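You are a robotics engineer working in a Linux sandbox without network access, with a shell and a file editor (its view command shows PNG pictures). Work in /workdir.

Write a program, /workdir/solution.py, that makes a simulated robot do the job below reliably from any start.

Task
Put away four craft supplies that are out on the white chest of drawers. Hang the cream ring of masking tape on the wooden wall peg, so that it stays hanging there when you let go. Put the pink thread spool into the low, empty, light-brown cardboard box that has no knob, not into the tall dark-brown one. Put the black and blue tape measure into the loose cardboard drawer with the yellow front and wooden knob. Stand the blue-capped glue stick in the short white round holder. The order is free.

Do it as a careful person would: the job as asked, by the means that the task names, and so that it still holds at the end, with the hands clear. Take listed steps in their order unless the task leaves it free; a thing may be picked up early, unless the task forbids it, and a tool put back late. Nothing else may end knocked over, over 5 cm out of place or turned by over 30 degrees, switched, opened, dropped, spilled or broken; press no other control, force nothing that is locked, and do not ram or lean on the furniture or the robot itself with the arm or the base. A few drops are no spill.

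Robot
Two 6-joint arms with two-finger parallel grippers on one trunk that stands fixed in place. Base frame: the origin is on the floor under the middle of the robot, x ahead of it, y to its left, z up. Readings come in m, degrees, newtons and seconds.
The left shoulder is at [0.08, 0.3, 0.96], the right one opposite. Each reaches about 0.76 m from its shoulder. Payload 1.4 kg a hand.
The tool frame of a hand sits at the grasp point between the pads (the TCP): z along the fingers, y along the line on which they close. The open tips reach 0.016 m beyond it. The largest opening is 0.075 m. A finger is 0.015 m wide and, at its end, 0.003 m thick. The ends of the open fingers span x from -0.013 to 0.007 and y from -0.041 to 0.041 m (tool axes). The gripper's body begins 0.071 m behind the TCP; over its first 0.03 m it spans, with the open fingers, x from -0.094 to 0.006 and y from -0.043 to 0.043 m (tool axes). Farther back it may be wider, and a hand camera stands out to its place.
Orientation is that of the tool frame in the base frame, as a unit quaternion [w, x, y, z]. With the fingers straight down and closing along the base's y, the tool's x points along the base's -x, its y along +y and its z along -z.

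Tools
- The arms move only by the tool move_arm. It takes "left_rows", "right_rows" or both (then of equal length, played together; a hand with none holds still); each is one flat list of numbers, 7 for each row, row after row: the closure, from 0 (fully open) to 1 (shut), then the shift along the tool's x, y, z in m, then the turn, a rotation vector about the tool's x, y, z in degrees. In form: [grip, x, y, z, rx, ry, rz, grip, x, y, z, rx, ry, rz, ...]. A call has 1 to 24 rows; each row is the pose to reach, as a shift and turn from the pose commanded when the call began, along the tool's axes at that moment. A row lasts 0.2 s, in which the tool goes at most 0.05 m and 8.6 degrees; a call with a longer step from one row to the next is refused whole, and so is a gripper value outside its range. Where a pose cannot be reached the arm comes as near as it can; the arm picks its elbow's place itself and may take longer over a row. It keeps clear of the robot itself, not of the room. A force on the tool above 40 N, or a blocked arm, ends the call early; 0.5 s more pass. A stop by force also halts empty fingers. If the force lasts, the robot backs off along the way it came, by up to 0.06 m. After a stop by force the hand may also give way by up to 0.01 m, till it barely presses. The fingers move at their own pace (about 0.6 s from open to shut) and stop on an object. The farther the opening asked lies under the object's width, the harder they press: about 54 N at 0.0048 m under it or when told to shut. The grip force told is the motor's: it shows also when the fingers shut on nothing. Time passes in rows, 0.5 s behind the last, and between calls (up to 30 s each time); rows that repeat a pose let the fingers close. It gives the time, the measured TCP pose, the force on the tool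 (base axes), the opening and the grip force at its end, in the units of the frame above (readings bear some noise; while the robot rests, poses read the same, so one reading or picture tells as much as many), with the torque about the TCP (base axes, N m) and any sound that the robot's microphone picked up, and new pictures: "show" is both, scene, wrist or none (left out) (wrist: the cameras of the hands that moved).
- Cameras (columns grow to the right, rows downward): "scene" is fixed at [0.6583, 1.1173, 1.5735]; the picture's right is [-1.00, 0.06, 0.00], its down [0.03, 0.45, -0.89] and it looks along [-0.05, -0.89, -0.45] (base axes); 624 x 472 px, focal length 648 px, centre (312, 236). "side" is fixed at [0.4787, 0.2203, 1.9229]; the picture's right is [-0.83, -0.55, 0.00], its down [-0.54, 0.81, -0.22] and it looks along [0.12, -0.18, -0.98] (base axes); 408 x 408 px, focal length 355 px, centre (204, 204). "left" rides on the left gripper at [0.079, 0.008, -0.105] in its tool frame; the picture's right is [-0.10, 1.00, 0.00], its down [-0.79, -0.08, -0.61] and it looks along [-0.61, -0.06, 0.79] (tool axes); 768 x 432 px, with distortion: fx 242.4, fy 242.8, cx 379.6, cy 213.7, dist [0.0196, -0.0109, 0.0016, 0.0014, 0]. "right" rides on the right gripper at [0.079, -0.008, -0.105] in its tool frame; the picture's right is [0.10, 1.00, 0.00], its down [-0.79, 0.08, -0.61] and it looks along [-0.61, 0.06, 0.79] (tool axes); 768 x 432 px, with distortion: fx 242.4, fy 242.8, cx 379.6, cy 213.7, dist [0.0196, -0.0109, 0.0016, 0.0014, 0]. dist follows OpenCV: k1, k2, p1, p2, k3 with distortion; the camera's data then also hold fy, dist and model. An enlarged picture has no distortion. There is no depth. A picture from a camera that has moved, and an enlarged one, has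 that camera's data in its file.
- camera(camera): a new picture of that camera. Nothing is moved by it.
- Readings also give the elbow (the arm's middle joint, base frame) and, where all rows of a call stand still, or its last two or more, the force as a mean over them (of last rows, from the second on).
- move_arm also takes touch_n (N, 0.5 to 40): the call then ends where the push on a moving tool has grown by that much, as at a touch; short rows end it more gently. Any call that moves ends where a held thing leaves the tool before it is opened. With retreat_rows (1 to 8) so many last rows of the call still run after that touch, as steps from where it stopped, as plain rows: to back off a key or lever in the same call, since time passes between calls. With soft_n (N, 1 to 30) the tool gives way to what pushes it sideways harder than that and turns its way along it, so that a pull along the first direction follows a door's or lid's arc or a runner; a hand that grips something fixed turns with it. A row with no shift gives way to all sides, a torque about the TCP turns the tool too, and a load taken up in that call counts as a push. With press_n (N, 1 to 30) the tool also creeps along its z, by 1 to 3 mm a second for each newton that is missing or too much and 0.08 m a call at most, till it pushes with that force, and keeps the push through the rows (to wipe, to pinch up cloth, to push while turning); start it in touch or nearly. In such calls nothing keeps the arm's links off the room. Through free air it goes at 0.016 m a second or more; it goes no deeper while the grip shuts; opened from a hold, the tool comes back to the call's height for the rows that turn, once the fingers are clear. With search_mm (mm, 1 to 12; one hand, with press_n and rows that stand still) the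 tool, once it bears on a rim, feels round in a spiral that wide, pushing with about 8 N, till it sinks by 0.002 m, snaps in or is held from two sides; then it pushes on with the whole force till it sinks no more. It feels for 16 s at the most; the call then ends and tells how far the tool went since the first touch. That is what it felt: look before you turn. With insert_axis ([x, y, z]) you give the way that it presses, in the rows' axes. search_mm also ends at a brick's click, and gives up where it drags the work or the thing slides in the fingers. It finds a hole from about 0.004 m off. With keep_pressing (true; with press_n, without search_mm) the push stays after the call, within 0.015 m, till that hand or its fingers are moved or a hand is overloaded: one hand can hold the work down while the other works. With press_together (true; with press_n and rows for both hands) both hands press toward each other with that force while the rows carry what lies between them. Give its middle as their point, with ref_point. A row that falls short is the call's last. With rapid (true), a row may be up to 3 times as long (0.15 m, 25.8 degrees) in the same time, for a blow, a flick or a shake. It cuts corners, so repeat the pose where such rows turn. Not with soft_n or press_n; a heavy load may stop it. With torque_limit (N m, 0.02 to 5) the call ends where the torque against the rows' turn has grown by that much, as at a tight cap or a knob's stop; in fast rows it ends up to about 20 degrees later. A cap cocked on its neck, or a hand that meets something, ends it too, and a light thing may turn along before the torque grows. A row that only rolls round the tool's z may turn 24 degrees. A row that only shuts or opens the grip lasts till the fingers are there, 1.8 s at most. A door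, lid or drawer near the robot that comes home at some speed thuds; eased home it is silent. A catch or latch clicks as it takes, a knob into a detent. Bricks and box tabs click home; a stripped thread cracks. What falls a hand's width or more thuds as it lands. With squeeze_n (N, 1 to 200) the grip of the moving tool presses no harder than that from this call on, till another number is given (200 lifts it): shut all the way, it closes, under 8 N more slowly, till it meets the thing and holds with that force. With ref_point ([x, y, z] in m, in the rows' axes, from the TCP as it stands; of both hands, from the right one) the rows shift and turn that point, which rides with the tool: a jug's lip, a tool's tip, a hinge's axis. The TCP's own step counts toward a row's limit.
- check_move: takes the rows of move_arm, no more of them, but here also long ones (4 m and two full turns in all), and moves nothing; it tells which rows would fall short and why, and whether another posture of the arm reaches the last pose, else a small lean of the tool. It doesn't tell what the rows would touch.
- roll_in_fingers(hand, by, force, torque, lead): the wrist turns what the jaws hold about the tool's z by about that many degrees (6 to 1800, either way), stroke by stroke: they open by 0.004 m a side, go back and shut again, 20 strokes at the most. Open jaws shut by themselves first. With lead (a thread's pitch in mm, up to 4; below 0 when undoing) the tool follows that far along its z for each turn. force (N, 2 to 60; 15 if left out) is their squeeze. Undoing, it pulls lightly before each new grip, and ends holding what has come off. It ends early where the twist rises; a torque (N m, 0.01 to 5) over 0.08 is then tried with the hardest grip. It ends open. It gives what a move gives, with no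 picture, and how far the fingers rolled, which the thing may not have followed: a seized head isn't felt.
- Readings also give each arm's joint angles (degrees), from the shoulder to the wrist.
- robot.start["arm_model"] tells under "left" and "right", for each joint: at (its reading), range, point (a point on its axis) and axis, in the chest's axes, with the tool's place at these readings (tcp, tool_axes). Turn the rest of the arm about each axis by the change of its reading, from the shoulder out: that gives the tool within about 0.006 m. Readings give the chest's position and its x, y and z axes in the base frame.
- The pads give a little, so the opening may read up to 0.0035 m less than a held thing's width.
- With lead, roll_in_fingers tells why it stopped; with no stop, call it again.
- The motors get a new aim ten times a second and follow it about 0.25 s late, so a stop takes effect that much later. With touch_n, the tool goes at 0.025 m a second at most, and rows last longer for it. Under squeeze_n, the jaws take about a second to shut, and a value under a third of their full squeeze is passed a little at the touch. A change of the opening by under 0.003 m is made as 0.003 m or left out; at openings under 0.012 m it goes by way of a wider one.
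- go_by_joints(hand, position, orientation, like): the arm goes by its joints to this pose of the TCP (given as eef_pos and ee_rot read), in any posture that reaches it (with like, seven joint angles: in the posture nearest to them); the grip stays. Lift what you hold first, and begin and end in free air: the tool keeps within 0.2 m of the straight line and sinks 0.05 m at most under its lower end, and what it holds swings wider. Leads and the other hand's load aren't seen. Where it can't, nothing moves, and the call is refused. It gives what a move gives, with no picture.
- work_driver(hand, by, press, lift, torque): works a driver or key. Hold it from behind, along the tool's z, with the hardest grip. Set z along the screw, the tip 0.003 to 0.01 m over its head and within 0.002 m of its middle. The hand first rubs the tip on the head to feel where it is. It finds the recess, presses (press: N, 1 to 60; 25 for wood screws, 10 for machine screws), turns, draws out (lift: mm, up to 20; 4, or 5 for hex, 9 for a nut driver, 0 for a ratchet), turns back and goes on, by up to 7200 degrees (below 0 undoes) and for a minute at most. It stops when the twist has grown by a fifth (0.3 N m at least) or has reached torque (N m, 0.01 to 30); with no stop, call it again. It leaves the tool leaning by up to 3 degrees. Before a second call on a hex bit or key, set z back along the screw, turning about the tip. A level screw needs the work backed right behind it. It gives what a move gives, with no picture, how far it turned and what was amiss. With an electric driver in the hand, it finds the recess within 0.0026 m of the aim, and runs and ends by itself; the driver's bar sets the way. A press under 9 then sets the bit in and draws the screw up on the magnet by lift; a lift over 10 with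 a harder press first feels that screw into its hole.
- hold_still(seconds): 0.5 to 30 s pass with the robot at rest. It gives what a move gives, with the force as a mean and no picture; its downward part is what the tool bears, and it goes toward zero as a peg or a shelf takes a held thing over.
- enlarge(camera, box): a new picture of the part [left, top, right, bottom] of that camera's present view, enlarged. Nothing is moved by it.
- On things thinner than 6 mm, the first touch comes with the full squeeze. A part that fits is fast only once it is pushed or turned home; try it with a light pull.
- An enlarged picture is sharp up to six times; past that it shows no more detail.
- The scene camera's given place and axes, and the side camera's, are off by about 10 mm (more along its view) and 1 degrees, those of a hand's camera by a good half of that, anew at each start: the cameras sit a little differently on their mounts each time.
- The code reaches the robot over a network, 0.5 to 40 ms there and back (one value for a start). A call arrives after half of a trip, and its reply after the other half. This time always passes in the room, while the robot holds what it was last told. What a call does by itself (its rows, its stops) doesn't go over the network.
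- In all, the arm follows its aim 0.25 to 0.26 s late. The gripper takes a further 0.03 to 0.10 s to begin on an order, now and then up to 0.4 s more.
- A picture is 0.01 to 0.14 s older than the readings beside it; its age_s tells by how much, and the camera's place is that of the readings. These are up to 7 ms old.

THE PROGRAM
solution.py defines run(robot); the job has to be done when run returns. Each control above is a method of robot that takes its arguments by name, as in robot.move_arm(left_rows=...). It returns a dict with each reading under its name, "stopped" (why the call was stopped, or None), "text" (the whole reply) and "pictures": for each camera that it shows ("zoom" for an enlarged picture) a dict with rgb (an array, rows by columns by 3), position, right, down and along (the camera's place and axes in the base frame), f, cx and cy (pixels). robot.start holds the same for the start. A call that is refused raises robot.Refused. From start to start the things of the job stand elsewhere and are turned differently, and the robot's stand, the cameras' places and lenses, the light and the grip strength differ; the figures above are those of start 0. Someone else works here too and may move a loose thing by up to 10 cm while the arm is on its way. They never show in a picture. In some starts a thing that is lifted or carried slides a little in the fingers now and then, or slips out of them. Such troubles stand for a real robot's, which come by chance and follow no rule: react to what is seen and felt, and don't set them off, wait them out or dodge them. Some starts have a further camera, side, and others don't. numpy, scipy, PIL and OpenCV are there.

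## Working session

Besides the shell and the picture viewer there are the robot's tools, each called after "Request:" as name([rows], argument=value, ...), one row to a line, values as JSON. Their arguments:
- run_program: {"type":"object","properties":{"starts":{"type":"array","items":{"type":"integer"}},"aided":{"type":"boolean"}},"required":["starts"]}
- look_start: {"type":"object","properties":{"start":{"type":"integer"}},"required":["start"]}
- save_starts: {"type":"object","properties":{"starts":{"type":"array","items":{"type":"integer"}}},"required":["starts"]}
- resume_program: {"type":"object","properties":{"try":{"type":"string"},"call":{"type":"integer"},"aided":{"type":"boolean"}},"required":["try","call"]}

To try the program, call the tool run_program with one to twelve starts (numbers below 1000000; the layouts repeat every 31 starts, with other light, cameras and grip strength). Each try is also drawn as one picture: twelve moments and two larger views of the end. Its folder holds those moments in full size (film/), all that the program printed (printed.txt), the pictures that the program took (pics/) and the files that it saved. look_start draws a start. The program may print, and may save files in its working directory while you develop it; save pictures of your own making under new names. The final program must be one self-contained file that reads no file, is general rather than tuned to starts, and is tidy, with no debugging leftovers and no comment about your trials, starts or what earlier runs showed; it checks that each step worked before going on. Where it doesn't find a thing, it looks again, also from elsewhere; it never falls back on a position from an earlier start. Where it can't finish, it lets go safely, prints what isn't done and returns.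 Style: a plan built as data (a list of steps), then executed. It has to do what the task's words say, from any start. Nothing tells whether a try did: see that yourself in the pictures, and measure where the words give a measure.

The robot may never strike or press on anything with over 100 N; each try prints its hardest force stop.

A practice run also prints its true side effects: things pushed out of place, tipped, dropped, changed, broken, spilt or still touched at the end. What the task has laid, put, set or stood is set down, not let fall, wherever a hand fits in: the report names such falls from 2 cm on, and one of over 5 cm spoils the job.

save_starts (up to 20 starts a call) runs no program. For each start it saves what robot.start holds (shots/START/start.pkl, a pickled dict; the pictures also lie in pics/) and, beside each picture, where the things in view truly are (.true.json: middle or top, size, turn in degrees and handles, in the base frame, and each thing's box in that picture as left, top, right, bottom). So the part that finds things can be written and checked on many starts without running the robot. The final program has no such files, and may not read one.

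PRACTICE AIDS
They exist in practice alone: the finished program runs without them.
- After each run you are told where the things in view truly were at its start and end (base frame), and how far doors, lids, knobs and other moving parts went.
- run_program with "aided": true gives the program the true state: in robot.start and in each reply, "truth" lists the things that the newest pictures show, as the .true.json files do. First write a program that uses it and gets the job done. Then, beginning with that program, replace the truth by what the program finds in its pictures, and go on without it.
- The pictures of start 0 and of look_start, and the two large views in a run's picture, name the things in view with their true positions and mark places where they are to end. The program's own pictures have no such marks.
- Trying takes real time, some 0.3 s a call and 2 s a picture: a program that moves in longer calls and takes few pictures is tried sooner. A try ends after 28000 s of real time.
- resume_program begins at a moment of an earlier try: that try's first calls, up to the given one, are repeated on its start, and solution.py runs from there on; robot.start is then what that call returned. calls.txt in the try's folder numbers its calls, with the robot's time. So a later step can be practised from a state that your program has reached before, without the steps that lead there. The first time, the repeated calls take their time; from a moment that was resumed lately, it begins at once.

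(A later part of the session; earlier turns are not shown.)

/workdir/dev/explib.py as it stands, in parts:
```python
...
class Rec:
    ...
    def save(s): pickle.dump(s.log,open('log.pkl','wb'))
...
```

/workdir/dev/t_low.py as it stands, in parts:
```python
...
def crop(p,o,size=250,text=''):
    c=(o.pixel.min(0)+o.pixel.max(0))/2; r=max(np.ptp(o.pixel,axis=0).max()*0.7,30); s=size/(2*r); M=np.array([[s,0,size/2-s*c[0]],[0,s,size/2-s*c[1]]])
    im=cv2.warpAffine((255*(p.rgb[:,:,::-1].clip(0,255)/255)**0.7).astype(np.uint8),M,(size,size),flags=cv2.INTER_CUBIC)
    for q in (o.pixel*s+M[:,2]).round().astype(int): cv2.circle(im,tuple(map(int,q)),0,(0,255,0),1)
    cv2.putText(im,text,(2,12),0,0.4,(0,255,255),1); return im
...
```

Request:
run_program(starts=[62000,9642,38257,155008,24108,279053,500,601,88888,345678,654330,999001], aided=false)

```text
start 62000: the program ran to its end; ended at 308 s after 156 calls; force stops 0; side effects: none; picture: runs/016_start62000/film.png
truly, at the start (base frame, m): masking tape middle [0.63, 0.16, 0.852], turned -90.0 degrees; wall peg top [0.842, 0.305, 1.121], turned -90.0 degrees; thread spool middle [0.57, -0.02, 0.86], turned -90.0 degrees; brown cardboard box middle [0.67, -0.12, 0.865], turned -90.0 degrees; tape measure middle [0.49, 0.179, 0.873], turned 0.0 degrees; unfitted cardboard drawer middle [0.492, 0.07, 0.867], turned -90.0 degrees; glue stick middle [0.47, -0.07, 0.888], turned -90.0 degrees; short cardboard holder top [0.53, -0.16, 0.843], turned -90.0 degrees; index card middle [0.5, -0.28, 0.84], turned -88.0 degrees; sticky label middle [0.5, -0.41, 0.841], turned -90.0 degrees; label backing card middle [0.5, -0.41, 0.84], turned -90.0 degrees; short cardboard holder middle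 [0.53, -0.16, 0.887], turned -90.0 degrees; pencil middle [0.27, 0.418, 0.764], turned -4.0 degrees; rubber stamp middle [0.63, -0.27, 0.879], turned -90.0 degrees; pencilled card middle [0.3, 0.505, 0.761], turned -4.0 degrees; press platen middle [0.56, 0.51, 0.848], slid to 0.0 (shut 0.0, open 0.056)
truly, at the end (base frame, m): masking tape middle [0.846, 0.305, 1.081], turned -89.0 degrees; wall peg top [0.842, 0.305, 1.121], turned -90.0 degrees; thread spool middle [0.676, -0.126, 0.864], turned -109.0 degrees; brown cardboard box middle [0.67, -0.12, 0.865], turned -90.0 degrees; tape measure middle [0.502, 0.07, 0.877], turned 0.0 degrees; unfitted cardboard drawer middle [0.492, 0.07, 0.867], turned -90.0 degrees; glue stick middle [0.534, -0.155, 0.892], turned -109.0 degrees; short cardboard holder top [0.53, -0.16, 0.843], turned -90.0 degrees; index card middle [0.5, -0.28, 0.84], turned -88.0 degrees; pencil middle [0.27, 0.418, 0.764], turned -4.0 degrees; sticky label middle [0.5, -0.41, 0.841], turned -90.0 degrees; label backing card middle [0.5, -0.41, 0.84], turned -90.0 degrees; press screw handle middle [0.56, 0.489, 0.998], turned to 0.0 degrees (shut 0.0, open 2520.0); short cardboard holder middle [0.53, -0.16, 0.887], turned -90.0 degrees; pencilled card middle [0.3, 0.505, 0.761], turned -4.0 degrees; rubber stamp middle [0.63, -0.27, 0.879], turned -90.0 degrees
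truly, parts that move: press platen slides from 0 (shut) to 56 (open) mm: 0 at the start, 0 to 0 on the way, 0 at the end; press screw handle turns from 0 (shut) to 2520 (open) degrees: 0 at the start, 0 to 0 on the way, 0 at the end; top right craft chest drawer slides from 0 (shut) to 373 (open) mm: 0 at the start, 0 to 0 on the way, 0 at the end; red cardboard drawer slides from 0 (shut) to 82 (open) mm: 0 at the start, 0 to 0 on the way, 0 at the end; top left craft chest drawer slides from 0 (shut) to 373 (open) mm: 0 at the start, 0 to 0 on the way, 0 at the end; second left craft chest drawer slides from 0 (shut) to 373 (open) mm: 0 at the start, 0 to 0 on the way, 0 at the end
Done: put the tape measure into the drawer.
Done: stand the glue stick in the holder.
Done: put the thread spool into the box.
Done: hang the masking tape on the peg.

start 9642: the program ran to its end; ended at 301 s after 150 calls; force stops 0; side effects: none; picture: runs/016_start9642/film.png
truly, at the start (base frame, m): masking tape middle [0.53, 0.21, 0.852], turned -90.0 degrees; wall peg top [0.742, 0.355, 1.121], turned -90.0 degrees; thread spool middle [0.582, -0.058, 0.86], turned 112.0 degrees; brown cardboard box middle [0.621, -0.155, 0.865], turned -104.0 degrees; tape measure middle [0.407, 0.227, 0.873], turned -145.0 degrees; unfitted cardboard drawer middle [0.38, 0.108, 0.867], turned 101.0 degrees; glue stick middle [0.446, 0.026, 0.888], turned 78.0 degrees; short cardboard holder top [0.43, -0.11, 0.843], turned -90.0 degrees; sticky label middle [0.4, -0.36, 0.841], turned -90.0 degrees; label backing card middle [0.4, -0.36, 0.84], turned -90.0 degrees; index card middle [0.4, -0.23, 0.84], turned -88.0 degrees; rubber stamp middle [0.53, -0.22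, 0.879], turned -90.0 degrees; cardboard offcut middle [0.399, -0.468, 0.846], turned -88.0 degrees; ink pad middle [0.58, -0.34, 0.848], turned -90.0 degrees; cardboard offcut middle [0.441, -0.47, 0.846], turned -93.0 degrees; short cardboard holder middle [0.43, -0.11, 0.887], turned -90.0 degrees
truly, at the end (base frame, m): masking tape middle [0.747, 0.354, 1.082], turned -90.0 degrees; wall peg top [0.742, 0.355, 1.121], turned -90.0 degrees; thread spool middle [0.636, -0.153, 0.864], turned 126.0 degrees; brown cardboard box middle [0.621, -0.155, 0.865], turned -104.0 degrees; tape measure middle [0.377, 0.106, 0.877], turned -169.0 degrees; unfitted cardboard drawer middle [0.38, 0.107, 0.867], turned 101.0 degrees; glue stick middle [0.431, -0.108, 0.892], turned 78.0 degrees; short cardboard holder top [0.429, -0.109, 0.843], turned -90.0 degrees; sticky label middle [0.4, -0.36, 0.841], turned -90.0 degrees; label backing card middle [0.4, -0.36, 0.84], turned -90.0 degrees; index card middle [0.4, -0.23, 0.84], turned -88.0 degrees; cardboard offcut middle [0.399, -0.468, 0.846], turned -88.0 degrees; short cardboard holder middle [0.429, -0.109, 0.887], turned -90.0 degrees; press screw handle middle [0.46, 0.539, 0.998], turned to 0.0 degrees (shut 0.0, open 2520.0); cardboard offcut middle [0.441, -0.47, 0.846], turned -93.0 degrees; cardboard offcut middle [0.398, -0.51, 0.846], turned -94.0 degrees
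truly, parts that move: press screw handle turns from 0 (shut) to 2520 (open) degrees: 0 at the start, 0 to 0 on the way, 0 at the end; press platen slides from 0 (shut) to 56 (open) mm: 0 at the start, 0 to 0 on the way, 0 at the end; top left craft chest drawer slides from 0 (shut) to 373 (open) mm: 0 at the start, 0 to 0 on the way, 0 at the end
Done: put the tape measure into the drawer.
Done: stand the glue stick in the holder.
Done: put the thread spool into the box.
Done: hang the masking tape on the peg.

start 38257: the program ran to its end; ended at 302 s after 152 calls; force stops 0; side effects: none; picture: runs/016_start38257/film.png
truly, at the start (base frame, m): masking tape middle [0.58, 0.11, 0.852], turned -90.0 degrees; wall peg top [0.792, 0.255, 1.121], turned -90.0 degrees; thread spool middle [0.663, -0.061, 0.86], turned -121.0 degrees; brown cardboard box middle [0.571, -0.054, 0.865], turned 94.0 degrees; tape measure middle [0.453, 0.127, 0.873], turned -59.0 degrees; unfitted cardboard drawer middle [0.431, 0.02, 0.867], turned -99.0 degrees; glue stick middle [0.399, -0.212, 0.888], turned -74.0 degrees; short cardboard holder top [0.48, -0.21, 0.843], turned -90.0 degrees; index card middle [0.45, -0.33, 0.84], turned -88.0 degrees; short cardboard holder middle [0.48, -0.21, 0.887], turned -90.0 degrees; press platen middle [0.51, 0.46, 0.848], slid to 0.0 (shut 0.0, open 0.056); press screw handle middle [0.51, 0.439, 0.998], turned to 0.0 degrees (shut 0.0, open 2520.0); sticky label middle [0.45, -0.46, 0.841], turned -90.0 degrees; label backing card middle [0.45, -0.46, 0.84], turned -90.0 degrees; pencil middle [0.22, 0.368, 0.764], turned -4.0 degrees; pencilled card middle [0.25, 0.455, 0.761], turned -4.0 degrees
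truly, at the end (base frame, m): masking tape middle [0.798, 0.255, 1.082], turned -86.0 degrees; wall peg top [0.792, 0.255, 1.121], turned -90.0 degrees; thread spool middle [0.583, -0.054, 0.864], turned -144.0 degrees; brown cardboard box middle [0.571, -0.054, 0.865], turned 94.0 degrees; tape measure middle [0.442, 0.015, 0.877], turned -14.0 degrees; unfitted cardboard drawer middle [0.431, 0.02, 0.867], turned -99.0 degrees; glue stick middle [0.485, -0.207, 0.892], turned -75.0 degrees; short cardboard holder top [0.48, -0.21, 0.843], turned -90.0 degrees; press screw handle middle [0.51, 0.439, 0.998], turned to 0.0 degrees (shut 0.0, open 2520.0); index card middle [0.45, -0.33, 0.84], turned -88.0 degrees; short cardboard holder middle [0.48, -0.21, 0.887], turned -90.0 degrees; sticky label middle [0.45, -0.46, 0.841], turned -90.0 degrees; label backing card middle [0.45, -0.46, 0.84], turned -90.0 degrees; pencilled card middle [0.25, 0.455, 0.761], turned -4.0 degrees; press platen middle [0.51, 0.46, 0.848], slid to 0.0 (shut 0.0, open 0.056); rubber stamp middle [0.58, -0.32, 0.879], turned -90.0 degrees
truly, parts that move: press platen slides from 0 (shut) to 56 (open) mm: 0 at the start, 0 to 0 on the way, 0 at the end; press screw handle turns from 0 (shut) to 2520 (open) degrees: 0 at the start, 0 to 0 on the way, 0 at the end; red cardboard drawer slides from 0 (shut) to 82 (open) mm: 0 at the start, 0 to 0 on the way, 0 at the end; brown cardboard drawer slides from 0 (shut) to 82 (open) mm: 0 at the start, 0 to 0 on the way, 0 at the end; top left craft chest drawer slides from 0 (shut) to 373 (open) mm: 0 at the start, 0 to 0 on the way, 0 at the end; second left craft chest drawer slides from 0 (shut) to 373 (open) mm: 0 at the start, 0 to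 0 on the way, 0 at the end
Done: put the tape measure into the drawer.
Done: stand the glue stick in the holder.
Done: put the thread spool into the box.
Done: hang the masking tape on the peg.

start 155008: the program ran to its end; ended at 297 s after 152 calls; force stops 0; side effects: none; picture: runs/016_start155008/film.png
truly, at the start (base frame, m): masking tape middle [0.53, 0.16, 0.852], turned -90.0 degrees; wall peg top [0.742, 0.305, 1.121], turned -90.0 degrees; thread spool middle [0.47, -0.02, 0.86], turned -90.0 degrees; brown cardboard box middle [0.57, -0.12, 0.865], turned -90.0 degrees; tape measure middle [0.39, 0.179, 0.873], turned 0.0 degrees; unfitted cardboard drawer middle [0.392, 0.07, 0.867], turned -90.0 degrees; glue stick middle [0.37, -0.07, 0.888], turned -90.0 degrees; short cardboard holder top [0.43, -0.16, 0.843], turned -90.0 degrees; index card middle [0.4, -0.28, 0.84], turned -88.0 degrees; sticky label middle [0.4, -0.41, 0.841], turned -90.0 degrees; label backing card middle [0.4, -0.41, 0.84], turned -90.0 degrees; rubber stamp middle [0.53, -0.27, 0.879], turned -90.0 degrees; short cardboard holder middle [0.43, -0.16, 0.887], turned -90.0 degrees; ink pad middle [0.58, -0.39, 0.848], turned -90.0 degrees; press platen middle [0.46, 0.51, 0.848], slid to 0.0 (shut 0.0, open 0.056); press screw handle middle [0.46, 0.489, 0.998], turned to 0.0 degrees (shut 0.0, open 2520.0)
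truly, at the end (base frame, m): masking tape middle [0.75, 0.304, 1.081], turned -72.0 degrees; wall peg top [0.742, 0.305, 1.121], turned -90.0 degrees; thread spool middle [0.584, -0.125, 0.864], turned -122.0 degrees; brown cardboard box middle [0.57, -0.12, 0.865], turned -90.0 degrees; tape measure middle [0.405, 0.068, 0.877], turned 0.0 degrees; unfitted cardboard drawer middle [0.392, 0.07, 0.867], turned -90.0 degrees; glue stick middle [0.431, -0.159, 0.892], turned -90.0 degrees; short cardboard holder top [0.43, -0.16, 0.843], turned -90.0 degrees; index card middle [0.4, -0.28, 0.84], turned -88.0 degrees; press screw handle middle [0.46, 0.489, 0.998], turned to 0.0 degrees (shut 0.0, open 2520.0); short cardboard holder middle [0.43, -0.16, 0.887], turned -90.0 degrees; sticky label middle [0.4, -0.41, 0.841], turned -90.0 degrees; label backing card middle [0.4, -0.41, 0.84], turned -90.0 degrees; rubber stamp middle [0.53, -0.27, 0.879], turned -90.0 degrees; cardboard offcut middle [0.399, -0.518, 0.846], turned -88.0 degrees; cardboard offcut middle [0.441, -0.52, 0.846], turned -93.0 degrees
truly, parts that move: press platen slides from 0 (shut) to 56 (open) mm: 0 at the start, 0 to 0 on the way, 0 at the end; press screw handle turns from 0 (shut) to 2520 (open) degrees: 0 at the start, 0 to 0 on the way, 0 at the end; top right craft chest drawer slides from 0 (shut) to 373 (open) mm: 0 at the start, 0 to 0 on the way, 0 at the end; top left craft chest drawer slides from 0 (shut) to 373 (open) mm: 0 at the start, 0 to 0 on the way, 0 at the end; second left craft chest drawer slides from 0 (shut) to 373 (open) mm: 0 at the start, 0 to 0 on the way, 0 at the end
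Done: put the tape measure into the drawer.
Done: stand the glue stick in the holder.
Done: put the thread spool into the box.
Done: hang the masking tape on the peg.

start 24108: the program ran to its end; ended at 287 s after 148 calls; force stops 0; side effects: none; picture: runs/016_start24108/film.png
truly, at the start (base frame, m): masking tape middle [0.53, 0.16, 0.852], turned -90.0 degrees; wall peg top [0.742, 0.305, 1.121], turned -90.0 degrees; thread spool middle [0.47, -0.02, 0.86], turned -90.0 degrees; brown cardboard box middle [0.57, -0.12, 0.865], turned -90.0 degrees; tape measure middle [0.39, 0.179, 0.873], turned 0.0 degrees; unfitted cardboard drawer middle [0.392, 0.07, 0.867], turned -90.0 degrees; glue stick middle [0.37, -0.07, 0.888], turned -90.0 degrees; short cardboard holder top [0.43, -0.16, 0.843], turned -90.0 degrees; index card middle [0.4, -0.28, 0.84], turned -88.0 degrees; sticky label middle [0.4, -0.41, 0.841], turned -90.0 degrees; label backing card middle [0.4, -0.41, 0.84], turned -90.0 degrees; rubber stamp middle [0.53, -0.27, 0.879], turned -90.0 degrees; short cardboard holder middle [0.43, -0.16, 0.887], turned -90.0 degrees; ink pad middle [0.58, -0.39, 0.848], turned -90.0 degrees; press platen middle [0.46, 0.51, 0.848], slid to 0.0 (shut 0.0, open 0.056); press screw handle middle [0.46, 0.489, 0.998], turned to 0.0 degrees (shut 0.0, open 2520.0)
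truly, at the end (base frame, m): masking tape middle [0.747, 0.306, 1.082], turned -88.0 degrees; wall peg top [0.742, 0.305, 1.121], turned -90.0 degrees; thread spool middle [0.579, -0.125, 0.864], turned -149.0 degrees; brown cardboard box middle [0.57, -0.12, 0.865], turned -90.0 degrees; tape measure middle [0.404, 0.068, 0.877], turned 0.0 degrees; unfitted cardboard drawer middle [0.392, 0.07, 0.867], turned -90.0 degrees; glue stick middle [0.434, -0.157, 0.892], turned -91.0 degrees; short cardboard holder top [0.43, -0.16, 0.843], turned -90.0 degrees; index card middle [0.4, -0.28, 0.84], turned -88.0 degrees; press screw handle middle [0.46, 0.489, 0.998], turned to 0.0 degrees (shut 0.0, open 2520.0); short cardboard holder middle [0.43, -0.16, 0.887], turned -90.0 degrees; sticky label middle [0.4, -0.41, 0.841], turned -90.0 degrees; label backing card middle [0.4, -0.41, 0.84], turned -90.0 degrees; rubber stamp middle [0.53, -0.27, 0.879], turned -90.0 degrees; cardboard offcut middle [0.399, -0.518, 0.846], turned -88.0 degrees; press platen middle [0.46, 0.51, 0.848], slid to 0.0 (shut 0.0, open 0.056)
truly, parts that move: press platen slides from 0 (shut) to 56 (open) mm: 0 at the start, 0 to 0 on the way, 0 at the end; press screw handle turns from 0 (shut) to 2520 (open) degrees: 0 at the start, 0 to 0 on the way, 0 at the end; top right craft chest drawer slides from 0 (shut) to 373 (open) mm: 0 at the start, 0 to 0 on the way, 0 at the end; top left craft chest drawer slides from 0 (shut) to 373 (open) mm: 0 at the start, 0 to 0 on the way, 0 at the end; second left craft chest drawer slides from 0 (shut) to 373 (open) mm: 0 at the start, 0 to 0 on the way, 0 at the end
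Done: put the tape measure into the drawer.
Done: stand the glue stick in the holder.
Done: put the thread spool into the box.
Done: hang the masking tape on the peg.

start 279053: the program ran to its end; ended at 306 s after 155 calls; force stops 0; side effects: none; picture: runs/016_start279053/film.png
truly, at the start (base frame, m): masking tape middle [0.575, 0.083, 0.852], turned 14.0 degrees; wall peg top [0.792, 0.255, 1.121], turned -90.0 degrees; thread spool middle [0.555, -0.09, 0.86], turned -172.0 degrees; brown cardboard box middle [0.64, -0.215, 0.865], turned -100.0 degrees; tape measure middle [0.423, 0.104, 0.873], turned 2.0 degrees; unfitted cardboard drawer middle [0.446, 0.011, 0.867], turned -179.0 degrees; glue stick middle [0.5, -0.088, 0.888], turned 61.0 degrees; short cardboard holder top [0.48, -0.21, 0.843], turned -90.0 degrees; index card middle [0.45, -0.33, 0.84], turned -88.0 degrees; short cardboard holder middle [0.48, -0.21, 0.887], turned -90.0 degrees; press platen middle [0.51, 0.46, 0.848], slid to 0.0 (shut 0.0, open 0.056); press screw handle middle [0.51, 0.439, 0.998], turned to 0.0 degrees (shut 0.0, open 2520.0); sticky label middle [0.45, -0.46, 0.841], turned -90.0 degrees; label backing card middle [0.45, -0.46, 0.84], turned -90.0 degrees; pencil middle [0.22, 0.368, 0.764], turned -4.0 degrees; pencilled card middle [0.25, 0.455, 0.761], turned -4.0 degrees
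truly, at the end (base frame, m): masking tape middle [0.795, 0.256, 1.082], turned 86.0 degrees; wall peg top [0.792, 0.255, 1.121], turned -90.0 degrees; thread spool middle [0.65, -0.215, 0.864], turned -163.0 degrees; brown cardboard box middle [0.638, -0.215, 0.865], turned -100.0 degrees; tape measure middle [0.449, 0.001, 0.877], turned -85.0 degrees; unfitted cardboard drawer middle [0.446, 0.011, 0.867], turned -179.0 degrees; glue stick middle [0.484, -0.206, 0.892], turned 65.0 degrees; short cardboard holder top [0.48, -0.21, 0.843], turned -90.0 degrees; press screw handle middle [0.51, 0.439, 0.998], turned to 0.0 degrees (shut 0.0, open 2520.0); index card middle [0.45, -0.33, 0.84], turned -88.0 degrees; short cardboard holder middle [0.48, -0.21, 0.887], turned -90.0 degrees; pencil middle [0.22, 0.368, 0.764], turned -4.0 degrees; sticky label middle [0.45, -0.46, 0.841], turned -90.0 degrees; label backing card middle [0.45, -0.46, 0.84], turned -90.0 degrees; pencilled card middle [0.25, 0.455, 0.761], turned -4.0 degrees; press platen middle [0.51, 0.46, 0.848], slid to 0.0 (shut 0.0, open 0.056)
truly, parts that move: press platen slides from 0 (shut) to 56 (open) mm: 0 at the start, 0 to 0 on the way, 0 at the end; press screw handle turns from 0 (shut) to 2520 (open) degrees: 0 at the start, 0 to 0 on the way, 0 at the end; red cardboard drawer slides from 0 (shut) to 82 (open) mm: 0 at the start, 0 to 0 on the way, 0 at the end; brown cardboard drawer slides from 0 (shut) to 82 (open) mm: 0 at the start, 0 to 0 on the way, 0 at the end; top left craft chest drawer slides from 0 (shut) to 373 (open) mm: 0 at the start, 0 to 0 on the way, 0 at the end
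Done: put the tape measure into the drawer.
Done: stand the glue stick in the holder.
Done: put the thread spool into the box.
Done: hang the masking tape on the peg.

start 500: the program ran to its end; ended at 289 s after 142 calls; force stops 0; side effects: none; picture: runs/016_start500/film.png
truly, at the start (base frame, m): masking tape middle [0.58, 0.11, 0.852], turned -90.0 degrees; wall peg top [0.792, 0.255, 1.121], turned -90.0 degrees; thread spool middle [0.52, -0.07, 0.86], turned -90.0 degrees; brown cardboard box middle [0.62, -0.17, 0.865], turned -90.0 degrees; tape measure middle [0.44, 0.129, 0.873], turned 0.0 degrees; unfitted cardboard drawer middle [0.442, 0.02, 0.867], turned -90.0 degrees; glue stick middle [0.42, -0.12, 0.888], turned -90.0 degrees; short cardboard holder top [0.48, -0.21, 0.843], turned -90.0 degrees; index card middle [0.45, -0.33, 0.84], turned -88.0 degrees; short cardboard holder middle [0.48, -0.21, 0.887], turned -90.0 degrees; press platen middle [0.51, 0.46, 0.848], slid to 0.0 (shut 0.0, open 0.056); press screw handle middle [0.51, 0.439, 0.998], turned to 0.0 degrees (shut 0.0, open 2520.0); sticky label middle [0.45, -0.46, 0.841], turned -90.0 degrees; label backing card middle [0.45, -0.46, 0.84], turned -90.0 degrees; pencil middle [0.22, 0.368, 0.764], turned -4.0 degrees; pencilled card middle [0.25, 0.455, 0.761], turned -4.0 degrees
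truly, at the end (base frame, m): masking tape middle [0.797, 0.256, 1.081], turned -86.0 degrees; wall peg top [0.792, 0.255, 1.121], turned -90.0 degrees; thread spool middle [0.632, -0.177, 0.864], turned -150.0 degrees; brown cardboard box middle [0.619, -0.171, 0.865], turned -90.0 degrees; tape measure middle [0.455, 0.019, 0.877], turned 0.0 degrees; unfitted cardboard drawer middle [0.442, 0.02, 0.867], turned -90.0 degrees; glue stick middle [0.482, -0.207, 0.892], turned -59.0 degrees; short cardboard holder top [0.48, -0.21, 0.843], turned -90.0 degrees; press screw handle middle [0.51, 0.439, 0.998], turned to 0.0 degrees (shut 0.0, open 2520.0); index card middle [0.45, -0.33, 0.84], turned -88.0 degrees; short cardboard holder middle [0.48, -0.21, 0.887], turned -90.0 degrees; pencil middle [0.22, 0.368, 0.764], turned -4.0 degrees; sticky label middle [0.45, -0.46, 0.841], turned -90.0 degrees; label backing card middle [0.45, -0.46, 0.84], turned -90.0 degrees; pencilled card middle [0.25, 0.455, 0.761], turned -4.0 degrees; press platen middle [0.51, 0.46, 0.848], slid to 0.0 (shut 0.0, open 0.056)
truly, parts that move: press platen slides from 0 (shut) to 56 (open) mm: 0 at the start, 0 to 0 on the way, 0 at the end; press screw handle turns from 0 (shut) to 2520 (open) degrees: 0 at the start, 0 to 0 on the way, 0 at the end; red cardboard drawer slides from 0 (shut) to 82 (open) mm: 0 at the start, 0 to 0 on the way, 0 at the end; brown cardboard drawer slides from 0 (shut) to 82 (open) mm: 0 at the start, 0 to 0 on the way, 0 at the end; top left craft chest drawer slides from 0 (shut) to 373 (open) mm: 0 at the start, 0 to 0 on the way, 0 at the end; second left craft chest drawer slides from 0 (shut) to 373 (open) mm: 0 at the start, 0 to 0 on the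 way, 0 at the end
Done: put the tape measure into the drawer.
Done: stand the glue stick in the holder.
Done: put the thread spool into the box.
Done: hang the masking tape on the peg.

start 601: the program ran to its end; ended at 294 s after 148 calls; force stops 0; side effects: none; picture: runs/016_start601/film.png
truly, at the start (base frame, m): masking tape middle [0.58, 0.11, 0.852], turned -90.0 degrees; wall peg top [0.792, 0.255, 1.121], turned -90.0 degrees; thread spool middle [0.52, -0.07, 0.86], turned -90.0 degrees; brown cardboard box middle [0.62, -0.17, 0.865], turned -90.0 degrees; tape measure middle [0.44, 0.129, 0.873], turned 0.0 degrees; unfitted cardboard drawer middle [0.442, 0.02, 0.867], turned -90.0 degrees; glue stick middle [0.42, -0.12, 0.888], turned -90.0 degrees; short cardboard holder top [0.48, -0.21, 0.843], turned -90.0 degrees; index card middle [0.45, -0.33, 0.84], turned -88.0 degrees; short cardboard holder middle [0.48, -0.21, 0.887], turned -90.0 degrees; press platen middle [0.51, 0.46, 0.848], slid to 0.0 (shut 0.0, open 0.056); press screw handle middle [0.51, 0.439, 0.998], turned to 0.0 degrees (shut 0.0, open 2520.0); sticky label middle [0.45, -0.46, 0.841], turned -90.0 degrees; label backing card middle [0.45, -0.46, 0.84], turned -90.0 degrees; pencil middle [0.22, 0.368, 0.764], turned -4.0 degrees; pencilled card middle [0.25, 0.455, 0.761], turned -4.0 degrees
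truly, at the end (base frame, m): masking tape middle [0.795, 0.255, 1.082], turned -85.0 degrees; wall peg top [0.792, 0.255, 1.121], turned -90.0 degrees; thread spool middle [0.635, -0.181, 0.864], turned -150.0 degrees; brown cardboard box middle [0.62, -0.17, 0.865], turned -90.0 degrees; tape measure middle [0.454, 0.018, 0.877], turned 0.0 degrees; unfitted cardboard drawer middle [0.442, 0.02, 0.867], turned -90.0 degrees; glue stick middle [0.481, -0.206, 0.892], turned -136.0 degrees; short cardboard holder top [0.48, -0.21, 0.843], turned -90.0 degrees; press screw handle middle [0.51, 0.439, 0.998], turned to 0.0 degrees (shut 0.0, open 2520.0); index card middle [0.45, -0.33, 0.84], turned -88.0 degrees; short cardboard holder middle [0.48, -0.21, 0.887], turned -90.0 degrees; pencil middle [0.22, 0.368, 0.764], turned -4.0 degrees; sticky label middle [0.45, -0.46, 0.841], turned -90.0 degrees; label backing card middle [0.45, -0.46, 0.84], turned -90.0 degrees; pencilled card middle [0.25, 0.455, 0.761], turned -4.0 degrees; press platen middle [0.51, 0.46, 0.848], slid to 0.0 (shut 0.0, open 0.056)
truly, parts that move: press platen slides from 0 (shut) to 56 (open) mm: 0 at the start, 0 to 0 on the way, 0 at the end; press screw handle turns from 0 (shut) to 2520 (open) degrees: 0 at the start, 0 to 0 on the way, 0 at the end; red cardboard drawer slides from 0 (shut) to 82 (open) mm: 0 at the start, 0 to 0 on the way, 0 at the end; brown cardboard drawer slides from 0 (shut) to 82 (open) mm: 0 at the start, 0 to 0 on the way, 0 at the end; top left craft chest drawer slides from 0 (shut) to 373 (open) mm: 0 at the start, 0 to 0 on the way, 0 at the end
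Done: put the tape measure into the drawer.
Done: stand the glue stick in the holder.
Done: put the thread spool into the box.
Done: hang the masking tape on the peg.

start 88888: the program ran to its end; ended at 327 s after 156 calls; force stops 0; side effects: none; picture: runs/016_start88888/film.png
truly, at the start (base frame, m): masking tape middle [0.58, 0.11, 0.852], turned -90.0 degrees; wall peg top [0.792, 0.255, 1.121], turned -90.0 degrees; thread spool middle [0.52, -0.07, 0.86], turned -90.0 degrees; brown cardboard box middle [0.62, -0.17, 0.865], turned -90.0 degrees; tape measure middle [0.44, 0.129, 0.873], turned 0.0 degrees; unfitted cardboard drawer middle [0.442, 0.02, 0.867], turned -90.0 degrees; glue stick middle [0.42, -0.12, 0.888], turned -90.0 degrees; short cardboard holder top [0.48, -0.21, 0.843], turned -90.0 degrees; index card middle [0.45, -0.33, 0.84], turned -88.0 degrees; short cardboard holder middle [0.48, -0.21, 0.887], turned -90.0 degrees; press platen middle [0.51, 0.46, 0.848], slid to 0.0 (shut 0.0, open 0.056); press screw handle middle [0.51, 0.439, 0.998], turned to 0.0 degrees (shut 0.0, open 2520.0); sticky label middle [0.45, -0.46, 0.841], turned -90.0 degrees; label backing card middle [0.45, -0.46, 0.84], turned -90.0 degrees; pencil middle [0.22, 0.368, 0.764], turned -4.0 degrees; pencilled card middle [0.25, 0.455, 0.761], turned -4.0 degrees
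truly, at the end (base frame, m): masking tape middle [0.794, 0.254, 1.083], turned -83.0 degrees; wall peg top [0.792, 0.255, 1.121], turned -90.0 degrees; thread spool middle [0.628, -0.173, 0.864], turned -106.0 degrees; brown cardboard box middle [0.62, -0.17, 0.865], turned -90.0 degrees; tape measure middle [0.455, 0.019, 0.877], turned -1.0 degrees; unfitted cardboard drawer middle [0.442, 0.02, 0.867], turned -90.0 degrees; glue stick middle [0.485, -0.206, 0.892], turned -90.0 degrees; short cardboard holder top [0.481, -0.21, 0.843], turned -91.0 degrees; press screw handle middle [0.51, 0.439, 0.998], turned to 0.0 degrees (shut 0.0, open 2520.0); index card middle [0.45, -0.33, 0.84], turned -88.0 degrees; short cardboard holder middle [0.481, -0.21, 0.887], turned -91.0 degrees; pencil middle [0.22, 0.368, 0.764], turned -4.0 degrees; sticky label middle [0.45, -0.46, 0.841], turned -90.0 degrees; label backing card middle [0.45, -0.46, 0.84], turned -90.0 degrees; rubber stamp middle [0.58, -0.32, 0.879], turned -90.0 degrees; press platen middle [0.51, 0.46, 0.848], slid to 0.0 (shut 0.0, open 0.056)
truly, parts that move: press platen slides from 0 (shut) to 56 (open) mm: 0 at the start, 0 to 0 on the way, 0 at the end; press screw handle turns from 0 (shut) to 2520 (open) degrees: 0 at the start, 0 to 0 on the way, 0 at the end; brown cardboard drawer slides from 0 (shut) to 82 (open) mm: 0 at the start, 0 to 0 on the way, 0 at the end; top left craft chest drawer slides from 0 (shut) to 373 (open) mm: 0 at the start, 0 to 0 on the way, 0 at the end
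Done: put the tape measure into the drawer.
Done: stand the glue stick in the holder.
Done: put the thread spool into the box.
Done: hang the masking tape on the peg.

start 345678: the program ran to its end; ended at 294 s after 146 calls; force stops 0; side effects: none; picture: runs/016_start345678/film.png
truly, at the start (base frame, m): masking tape middle [0.58, 0.11, 0.852], turned -90.0 degrees; wall peg top [0.792, 0.255, 1.121], turned -90.0 degrees; thread spool middle [0.52, -0.07, 0.86], turned -90.0 degrees; brown cardboard box middle [0.62, -0.17, 0.865], turned -90.0 degrees; tape measure middle [0.44, 0.129, 0.873], turned 0.0 degrees; unfitted cardboard drawer middle [0.442, 0.02, 0.867], turned -90.0 degrees; glue stick middle [0.42, -0.12, 0.888], turned -90.0 degrees; index card middle [0.45, -0.33, 0.84], turned -88.0 degrees; short cardboard holder middle [0.48, -0.21, 0.887], turned -90.0 degrees; press platen middle [0.51, 0.46, 0.848], slid to 0.0 (shut 0.0, open 0.056); press screw handle middle [0.51, 0.439, 0.998], turned to 0.0 degrees (shut 0.0, open 2520.0); sticky label middle [0.45, -0.46, 0.841], turned -90.0 degrees; label backing card middle [0.45, -0.46, 0.84], turned -90.0 degrees; pencil middle [0.22, 0.368, 0.764], turned -4.0 degrees; pencilled card middle [0.25, 0.455, 0.761], turned -4.0 degrees; rubber stamp middle [0.58, -0.32, 0.879], turned -90.0 degrees
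truly, at the end (base frame, m): masking tape middle [0.795, 0.255, 1.082], turned -87.0 degrees; wall peg top [0.792, 0.255, 1.121], turned -90.0 degrees; thread spool middle [0.629, -0.176, 0.864], turned -118.0 degrees; brown cardboard box middle [0.621, -0.17, 0.865], turned -90.0 degrees; tape measure middle [0.453, 0.019, 0.877], turned -1.0 degrees; unfitted cardboard drawer middle [0.442, 0.02, 0.867], turned -90.0 degrees; glue stick middle [0.483, -0.207, 0.892], turned -91.0 degrees; short cardboard holder top [0.48, -0.21, 0.843], turned -90.0 degrees; press screw handle middle [0.51, 0.439, 0.998], turned to 0.0 degrees (shut 0.0, open 2520.0); index card middle [0.45, -0.33, 0.84], turned -88.0 degrees; short cardboard holder middle [0.48, -0.21, 0.887], turned -90.0 degrees; sticky label middle [0.45, -0.46, 0.841], turned -90.0 degrees; label backing card middle [0.45, -0.46, 0.84], turned -90.0 degrees; pencil middle [0.22, 0.368, 0.764], turned -4.0 degrees; rubber stamp middle [0.58, -0.32, 0.879], turned -90.0 degrees; pencilled card middle [0.25, 0.455, 0.761], turned -4.0 degrees
truly, parts that move: press platen slides from 0 (shut) to 56 (open) mm: 0 at the start, 0 to 0 on the way, 0 at the end; press screw handle turns from 0 (shut) to 2520 (open) degrees: 0 at the start, 0 to 0 on the way, 0 at the end; red cardboard drawer slides from 0 (shut) to 82 (open) mm: 0 at the start, 0 to 0 on the way, 0 at the end; brown cardboard drawer slides from 0 (shut) to 82 (open) mm: 0 at the start, 0 to 0 on the way, 0 at the end; top left craft chest drawer slides from 0 (shut) to 373 (open) mm: 0 at the start, 0 to 0 on the way, 0 at the end; second left craft chest drawer slides from 0 (shut) to 373 (open) mm: 0 at the start, 0 to 0 on the way, 0 at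 the end
Done: put the tape measure into the drawer.
Done: stand the glue stick in the holder.
Done: put the thread spool into the box.
Done: hang the masking tape on the peg.

start 654330: the program ran to its end; ended at 340 s after 168 calls; force stops 0; side effects: none; picture: runs/016_start654330/film.png
truly, at the start (base frame, m): masking tape middle [0.58, 0.11, 0.852], turned -90.0 degrees; wall peg top [0.792, 0.255, 1.121], turned -90.0 degrees; thread spool middle [0.52, -0.07, 0.86], turned -90.0 degrees; brown cardboard box middle [0.62, -0.17, 0.865], turned -90.0 degrees; tape measure middle [0.44, 0.129, 0.873], turned 0.0 degrees; unfitted cardboard drawer middle [0.442, 0.02, 0.867], turned -90.0 degrees; glue stick middle [0.42, -0.12, 0.888], turned -90.0 degrees; short cardboard holder top [0.48, -0.21, 0.843], turned -90.0 degrees; index card middle [0.45, -0.33, 0.84], turned -88.0 degrees; short cardboard holder middle [0.48, -0.21, 0.887], turned -90.0 degrees; press platen middle [0.51, 0.46, 0.848], slid to 0.0 (shut 0.0, open 0.056); press screw handle middle [0.51, 0.439, 0.998], turned to 0.0 degrees (shut 0.0, open 2520.0); sticky label middle [0.45, -0.46, 0.841], turned -90.0 degrees; label backing card middle [0.45, -0.46, 0.84], turned -90.0 degrees; pencil middle [0.22, 0.368, 0.764], turned -4.0 degrees; pencilled card middle [0.25, 0.455, 0.761], turned -4.0 degrees
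truly, at the end (base frame, m): masking tape middle [0.795, 0.255, 1.082], turned -87.0 degrees; wall peg top [0.792, 0.255, 1.121], turned -90.0 degrees; thread spool middle [0.631, -0.174, 0.864], turned -148.0 degrees; brown cardboard box middle [0.62, -0.17, 0.865], turned -90.0 degrees; tape measure middle [0.454, 0.019, 0.877], turned -2.0 degrees; unfitted cardboard drawer middle [0.442, 0.02, 0.867], turned -90.0 degrees; glue stick middle [0.48, -0.206, 0.892], turned -103.0 degrees; short cardboard holder top [0.48, -0.21, 0.843], turned -90.0 degrees; press screw handle middle [0.51, 0.439, 0.998], turned to 0.0 degrees (shut 0.0, open 2520.0); index card middle [0.45, -0.33, 0.84], turned -88.0 degrees; short cardboard holder middle [0.48, -0.21, 0.887], turned -90.0 degrees; sticky label middle [0.45, -0.46, 0.841], turned -90.0 degrees; label backing card middle [0.45, -0.46, 0.84], turned -90.0 degrees; pencil middle [0.22, 0.368, 0.764], turned -4.0 degrees; pencilled card middle [0.25, 0.455, 0.761], turned -4.0 degrees; rubber stamp middle [0.58, -0.32, 0.879], turned -90.0 degrees
truly, parts that move: press platen slides from 0 (shut) to 56 (open) mm: 0 at the start, 0 to 0 on the way, 0 at the end; press screw handle turns from 0 (shut) to 2520 (open) degrees: 0 at the start, 0 to 0 on the way, 0 at the end; red cardboard drawer slides from 0 (shut) to 82 (open) mm: 0 at the start, 0 to 0 on the way, 0 at the end; top left craft chest drawer slides from 0 (shut) to 373 (open) mm: 0 at the start, 0 to 0 on the way, 0 at the end; second left craft chest drawer slides from 0 (shut) to 373 (open) mm: 0 at the start, 0 to 0 on the way, 0 at the end
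Setback: the ring has left the fingers.
Done: put the tape measure into the drawer.
Done: stand the glue stick in the holder.
Done: put the thread spool into the box.
Done: hang the masking tape on the peg.

start 999001: the program ran to its end; ended at 292 s after 150 calls; force stops 0; side effects: none; picture: runs/016_start999001/film.png
truly, at the start (base frame, m): masking tape middle [0.58, 0.11, 0.852], turned -90.0 degrees; wall peg top [0.792, 0.255, 1.121], turned -90.0 degrees; thread spool middle [0.52, -0.07, 0.86], turned -90.0 degrees; brown cardboard box middle [0.62, -0.17, 0.865], turned -90.0 degrees; tape measure middle [0.44, 0.129, 0.873], turned 0.0 degrees; unfitted cardboard drawer middle [0.442, 0.02, 0.867], turned -90.0 degrees; glue stick middle [0.42, -0.12, 0.888], turned -90.0 degrees; short cardboard holder top [0.48, -0.21, 0.843], turned -90.0 degrees; index card middle [0.45, -0.33, 0.84], turned -88.0 degrees; short cardboard holder middle [0.48, -0.21, 0.887], turned -90.0 degrees; press platen middle [0.51, 0.46, 0.848], slid to 0.0 (shut 0.0, open 0.056); press screw handle middle [0.51, 0.439, 0.998], turned to 0.0 degrees (shut 0.0, open 2520.0); sticky label middle [0.45, -0.46, 0.841], turned -90.0 degrees; label backing card middle [0.45, -0.46, 0.84], turned -90.0 degrees; pencil middle [0.22, 0.368, 0.764], turned -4.0 degrees; pencilled card middle [0.25, 0.455, 0.761], turned -4.0 degrees
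truly, at the end (base frame, m): masking tape middle [0.797, 0.255, 1.082], turned -87.0 degrees; wall peg top [0.792, 0.255, 1.121], turned -90.0 degrees; thread spool middle [0.634, -0.176, 0.864], turned -133.0 degrees; brown cardboard box middle [0.62, -0.17, 0.865], turned -90.0 degrees; tape measure middle [0.453, 0.018, 0.877], turned -1.0 degrees; unfitted cardboard drawer middle [0.442, 0.02, 0.867], turned -90.0 degrees; glue stick middle [0.483, -0.204, 0.892], turned -95.0 degrees; short cardboard holder top [0.48, -0.21, 0.843], turned -90.0 degrees; press screw handle middle [0.51, 0.439, 0.998], turned to 0.0 degrees (shut 0.0, open 2520.0); short cardboard holder middle [0.48, -0.21, 0.887], turned -90.0 degrees; index card middle [0.45, -0.33, 0.84], turned -88.0 degrees; pencil middle [0.22, 0.368, 0.764], turned -4.0 degrees; sticky label middle [0.45, -0.46, 0.841], turned -90.0 degrees; label backing card middle [0.45, -0.46, 0.84], turned -90.0 degrees; pencilled card middle [0.25, 0.455, 0.761], turned -4.0 degrees; press platen middle [0.51, 0.46, 0.848], slid to 0.0 (shut 0.0, open 0.056)
truly, parts that move: press platen slides from 0 (shut) to 56 (open) mm: 0 at the start, 0 to 0 on the way, 0 at the end; press screw handle turns from 0 (shut) to 2520 (open) degrees: 0 at the start, 0 to 0 on the way, 0 at the end; red cardboard drawer slides from 0 (shut) to 82 (open) mm: 0 at the start, 0 to 0 on the way, 0 at the end; brown cardboard drawer slides from 0 (shut) to 82 (open) mm: 0 at the start, 0 to 0 on the way, 0 at the end; top left craft chest drawer slides from 0 (shut) to 373 (open) mm: 0 at the start, 0 to 0 on the way, 0 at the end; second left craft chest drawer slides from 0 (shut) to 373 (open) mm: 0 at the start, 0 to 0 on the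 way, 0 at the end
Done: put the tape measure into the drawer.
Done: stand the glue stick in the holder.
Done: put the thread spool into the box.
Done: hang the masking tape on the peg.
```

View /workdir/runs/016_start654330/film.png

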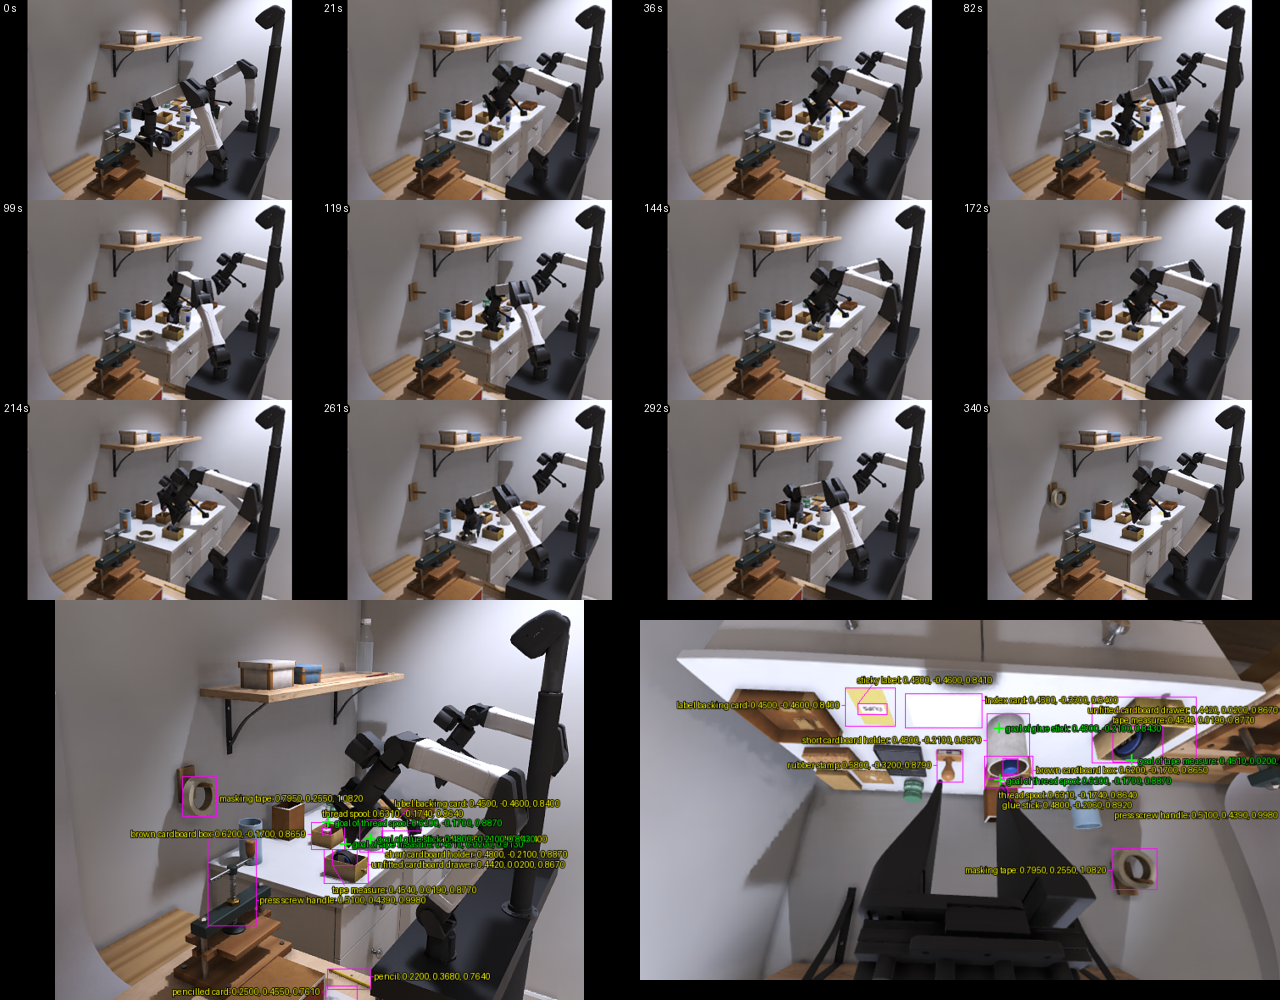

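```bash
cd /workdir && ls runs/016_start654330 runs/016_start654330/film; cat runs/016_start654330/printed.txt; sed -n 105,170p runs/016_start654330/calls.txt | cut -c1-170
```

```text
runs/016_start654330:
calls.txt
film
film.png
pics
printed.txt
solution.py

runs/016_start654330/film:
00_0s.png
01_21s.png
02_36s.png
03_82s.png
04_99s.png
05_119s.png
06_144s.png
07_172s.png
08_214s.png
09_261s.png
10_292s.png
11_340s.png
Setback: the ring has left the fingers.
Done: put the tape measure into the drawer.
Done: stand the glue stick in the holder.
Done: put the thread spool into the box.
Done: hang the masking tape on the peg.
105 218.6 s move_arm
106 219.9 s move_arm
107 219.9 s camera
108 222.7 s move_arm
109 224.0 s move_arm
110 224.1 s camera
111 227.0 s move_arm
112 228.3 s move_arm
113 229.7 s move_arm
114 231.0 s move_arm
115 233.1 s move_arm
116 234.5 s move_arm
117 234.5 s camera
118 247.3 s move_arm
119 250.8 s move_arm
120 250.9 s camera
121 253.3 s move_arm
122 254.7 s move_arm
123 256.0 s move_arm
124 257.5 s move_arm
125 257.6 s camera
126 260.9 s move_arm
127 262.3 s move_arm
128 263.6 s move_arm
129 263.6 s camera
130 266.0 s move_arm
131 267.3 s move_arm
132 268.7 s move_arm
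133 271.6 s move_arm
134 273.5 s move_arm
135 275.1 s move_arm
136 276.6 s move_arm
137 276.6 s camera
138 288.8 s move_arm
139 288.8 s camera
140 292.2 s move_arm
141 293.9 s move_arm
142 295.3 s move_arm
143 295.3 s camera
144 298.8 s move_arm
145 298.8 s camera
146 302.2 s move_arm
147 304.4 s move_arm
148 305.9 s move_arm
149 305.9 s camera
150 313.2 s move_arm
151 313.2 s camera
152 315.6 s move_arm
153 316.9 s move_arm
154 317.0 s camera
155 319.4 s move_arm
156 320.7 s move_arm
157 320.7 s camera
158 322.7 s move_arm
159 322.8 s camera
160 325.5 s move_arm
161 326.8 s move_arm
162 328.1 s move_arm
163 329.9 s move_arm
164 331.8 s move_arm
165 331.9 s camera
166 338.0 s move_arm
167 338.0 s camera
168 339.7 s camera
```

```bash
cd /workdir && python - <<'E'
import glob
from PIL import Image, ImageDraw
runs=[62000, 9642, 38257, 155008, 24108, 279053, 500, 601, 88888, 345678, 654330, 999001]
tiles=[]
for s in runs:
    f=sorted(glob.glob(f'runs/016_start{s}/film/*.png'))[-1]
    im=Image.open(f).convert('RGB'); w,h=im.size
    im=im.crop((int(.15*w),int(.28*h),int(.78*w),int(.82*h))).resize((470,304),Image.LANCZOS)
    ImageDraw.Draw(im).text((4,4),str(s),fill=(255,255,0)); tiles.append(im)
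M=Image.new('RGB',(470*3,304*4))
for i,t in enumerate(tiles): M.paste(t,(470*(i%3),304*(i//3)))
M.save('view/end016.png'); print(w,h)
E
cmp solution.py runs/016_start500/solution.py && echo same
```

```text
640 400
same
```

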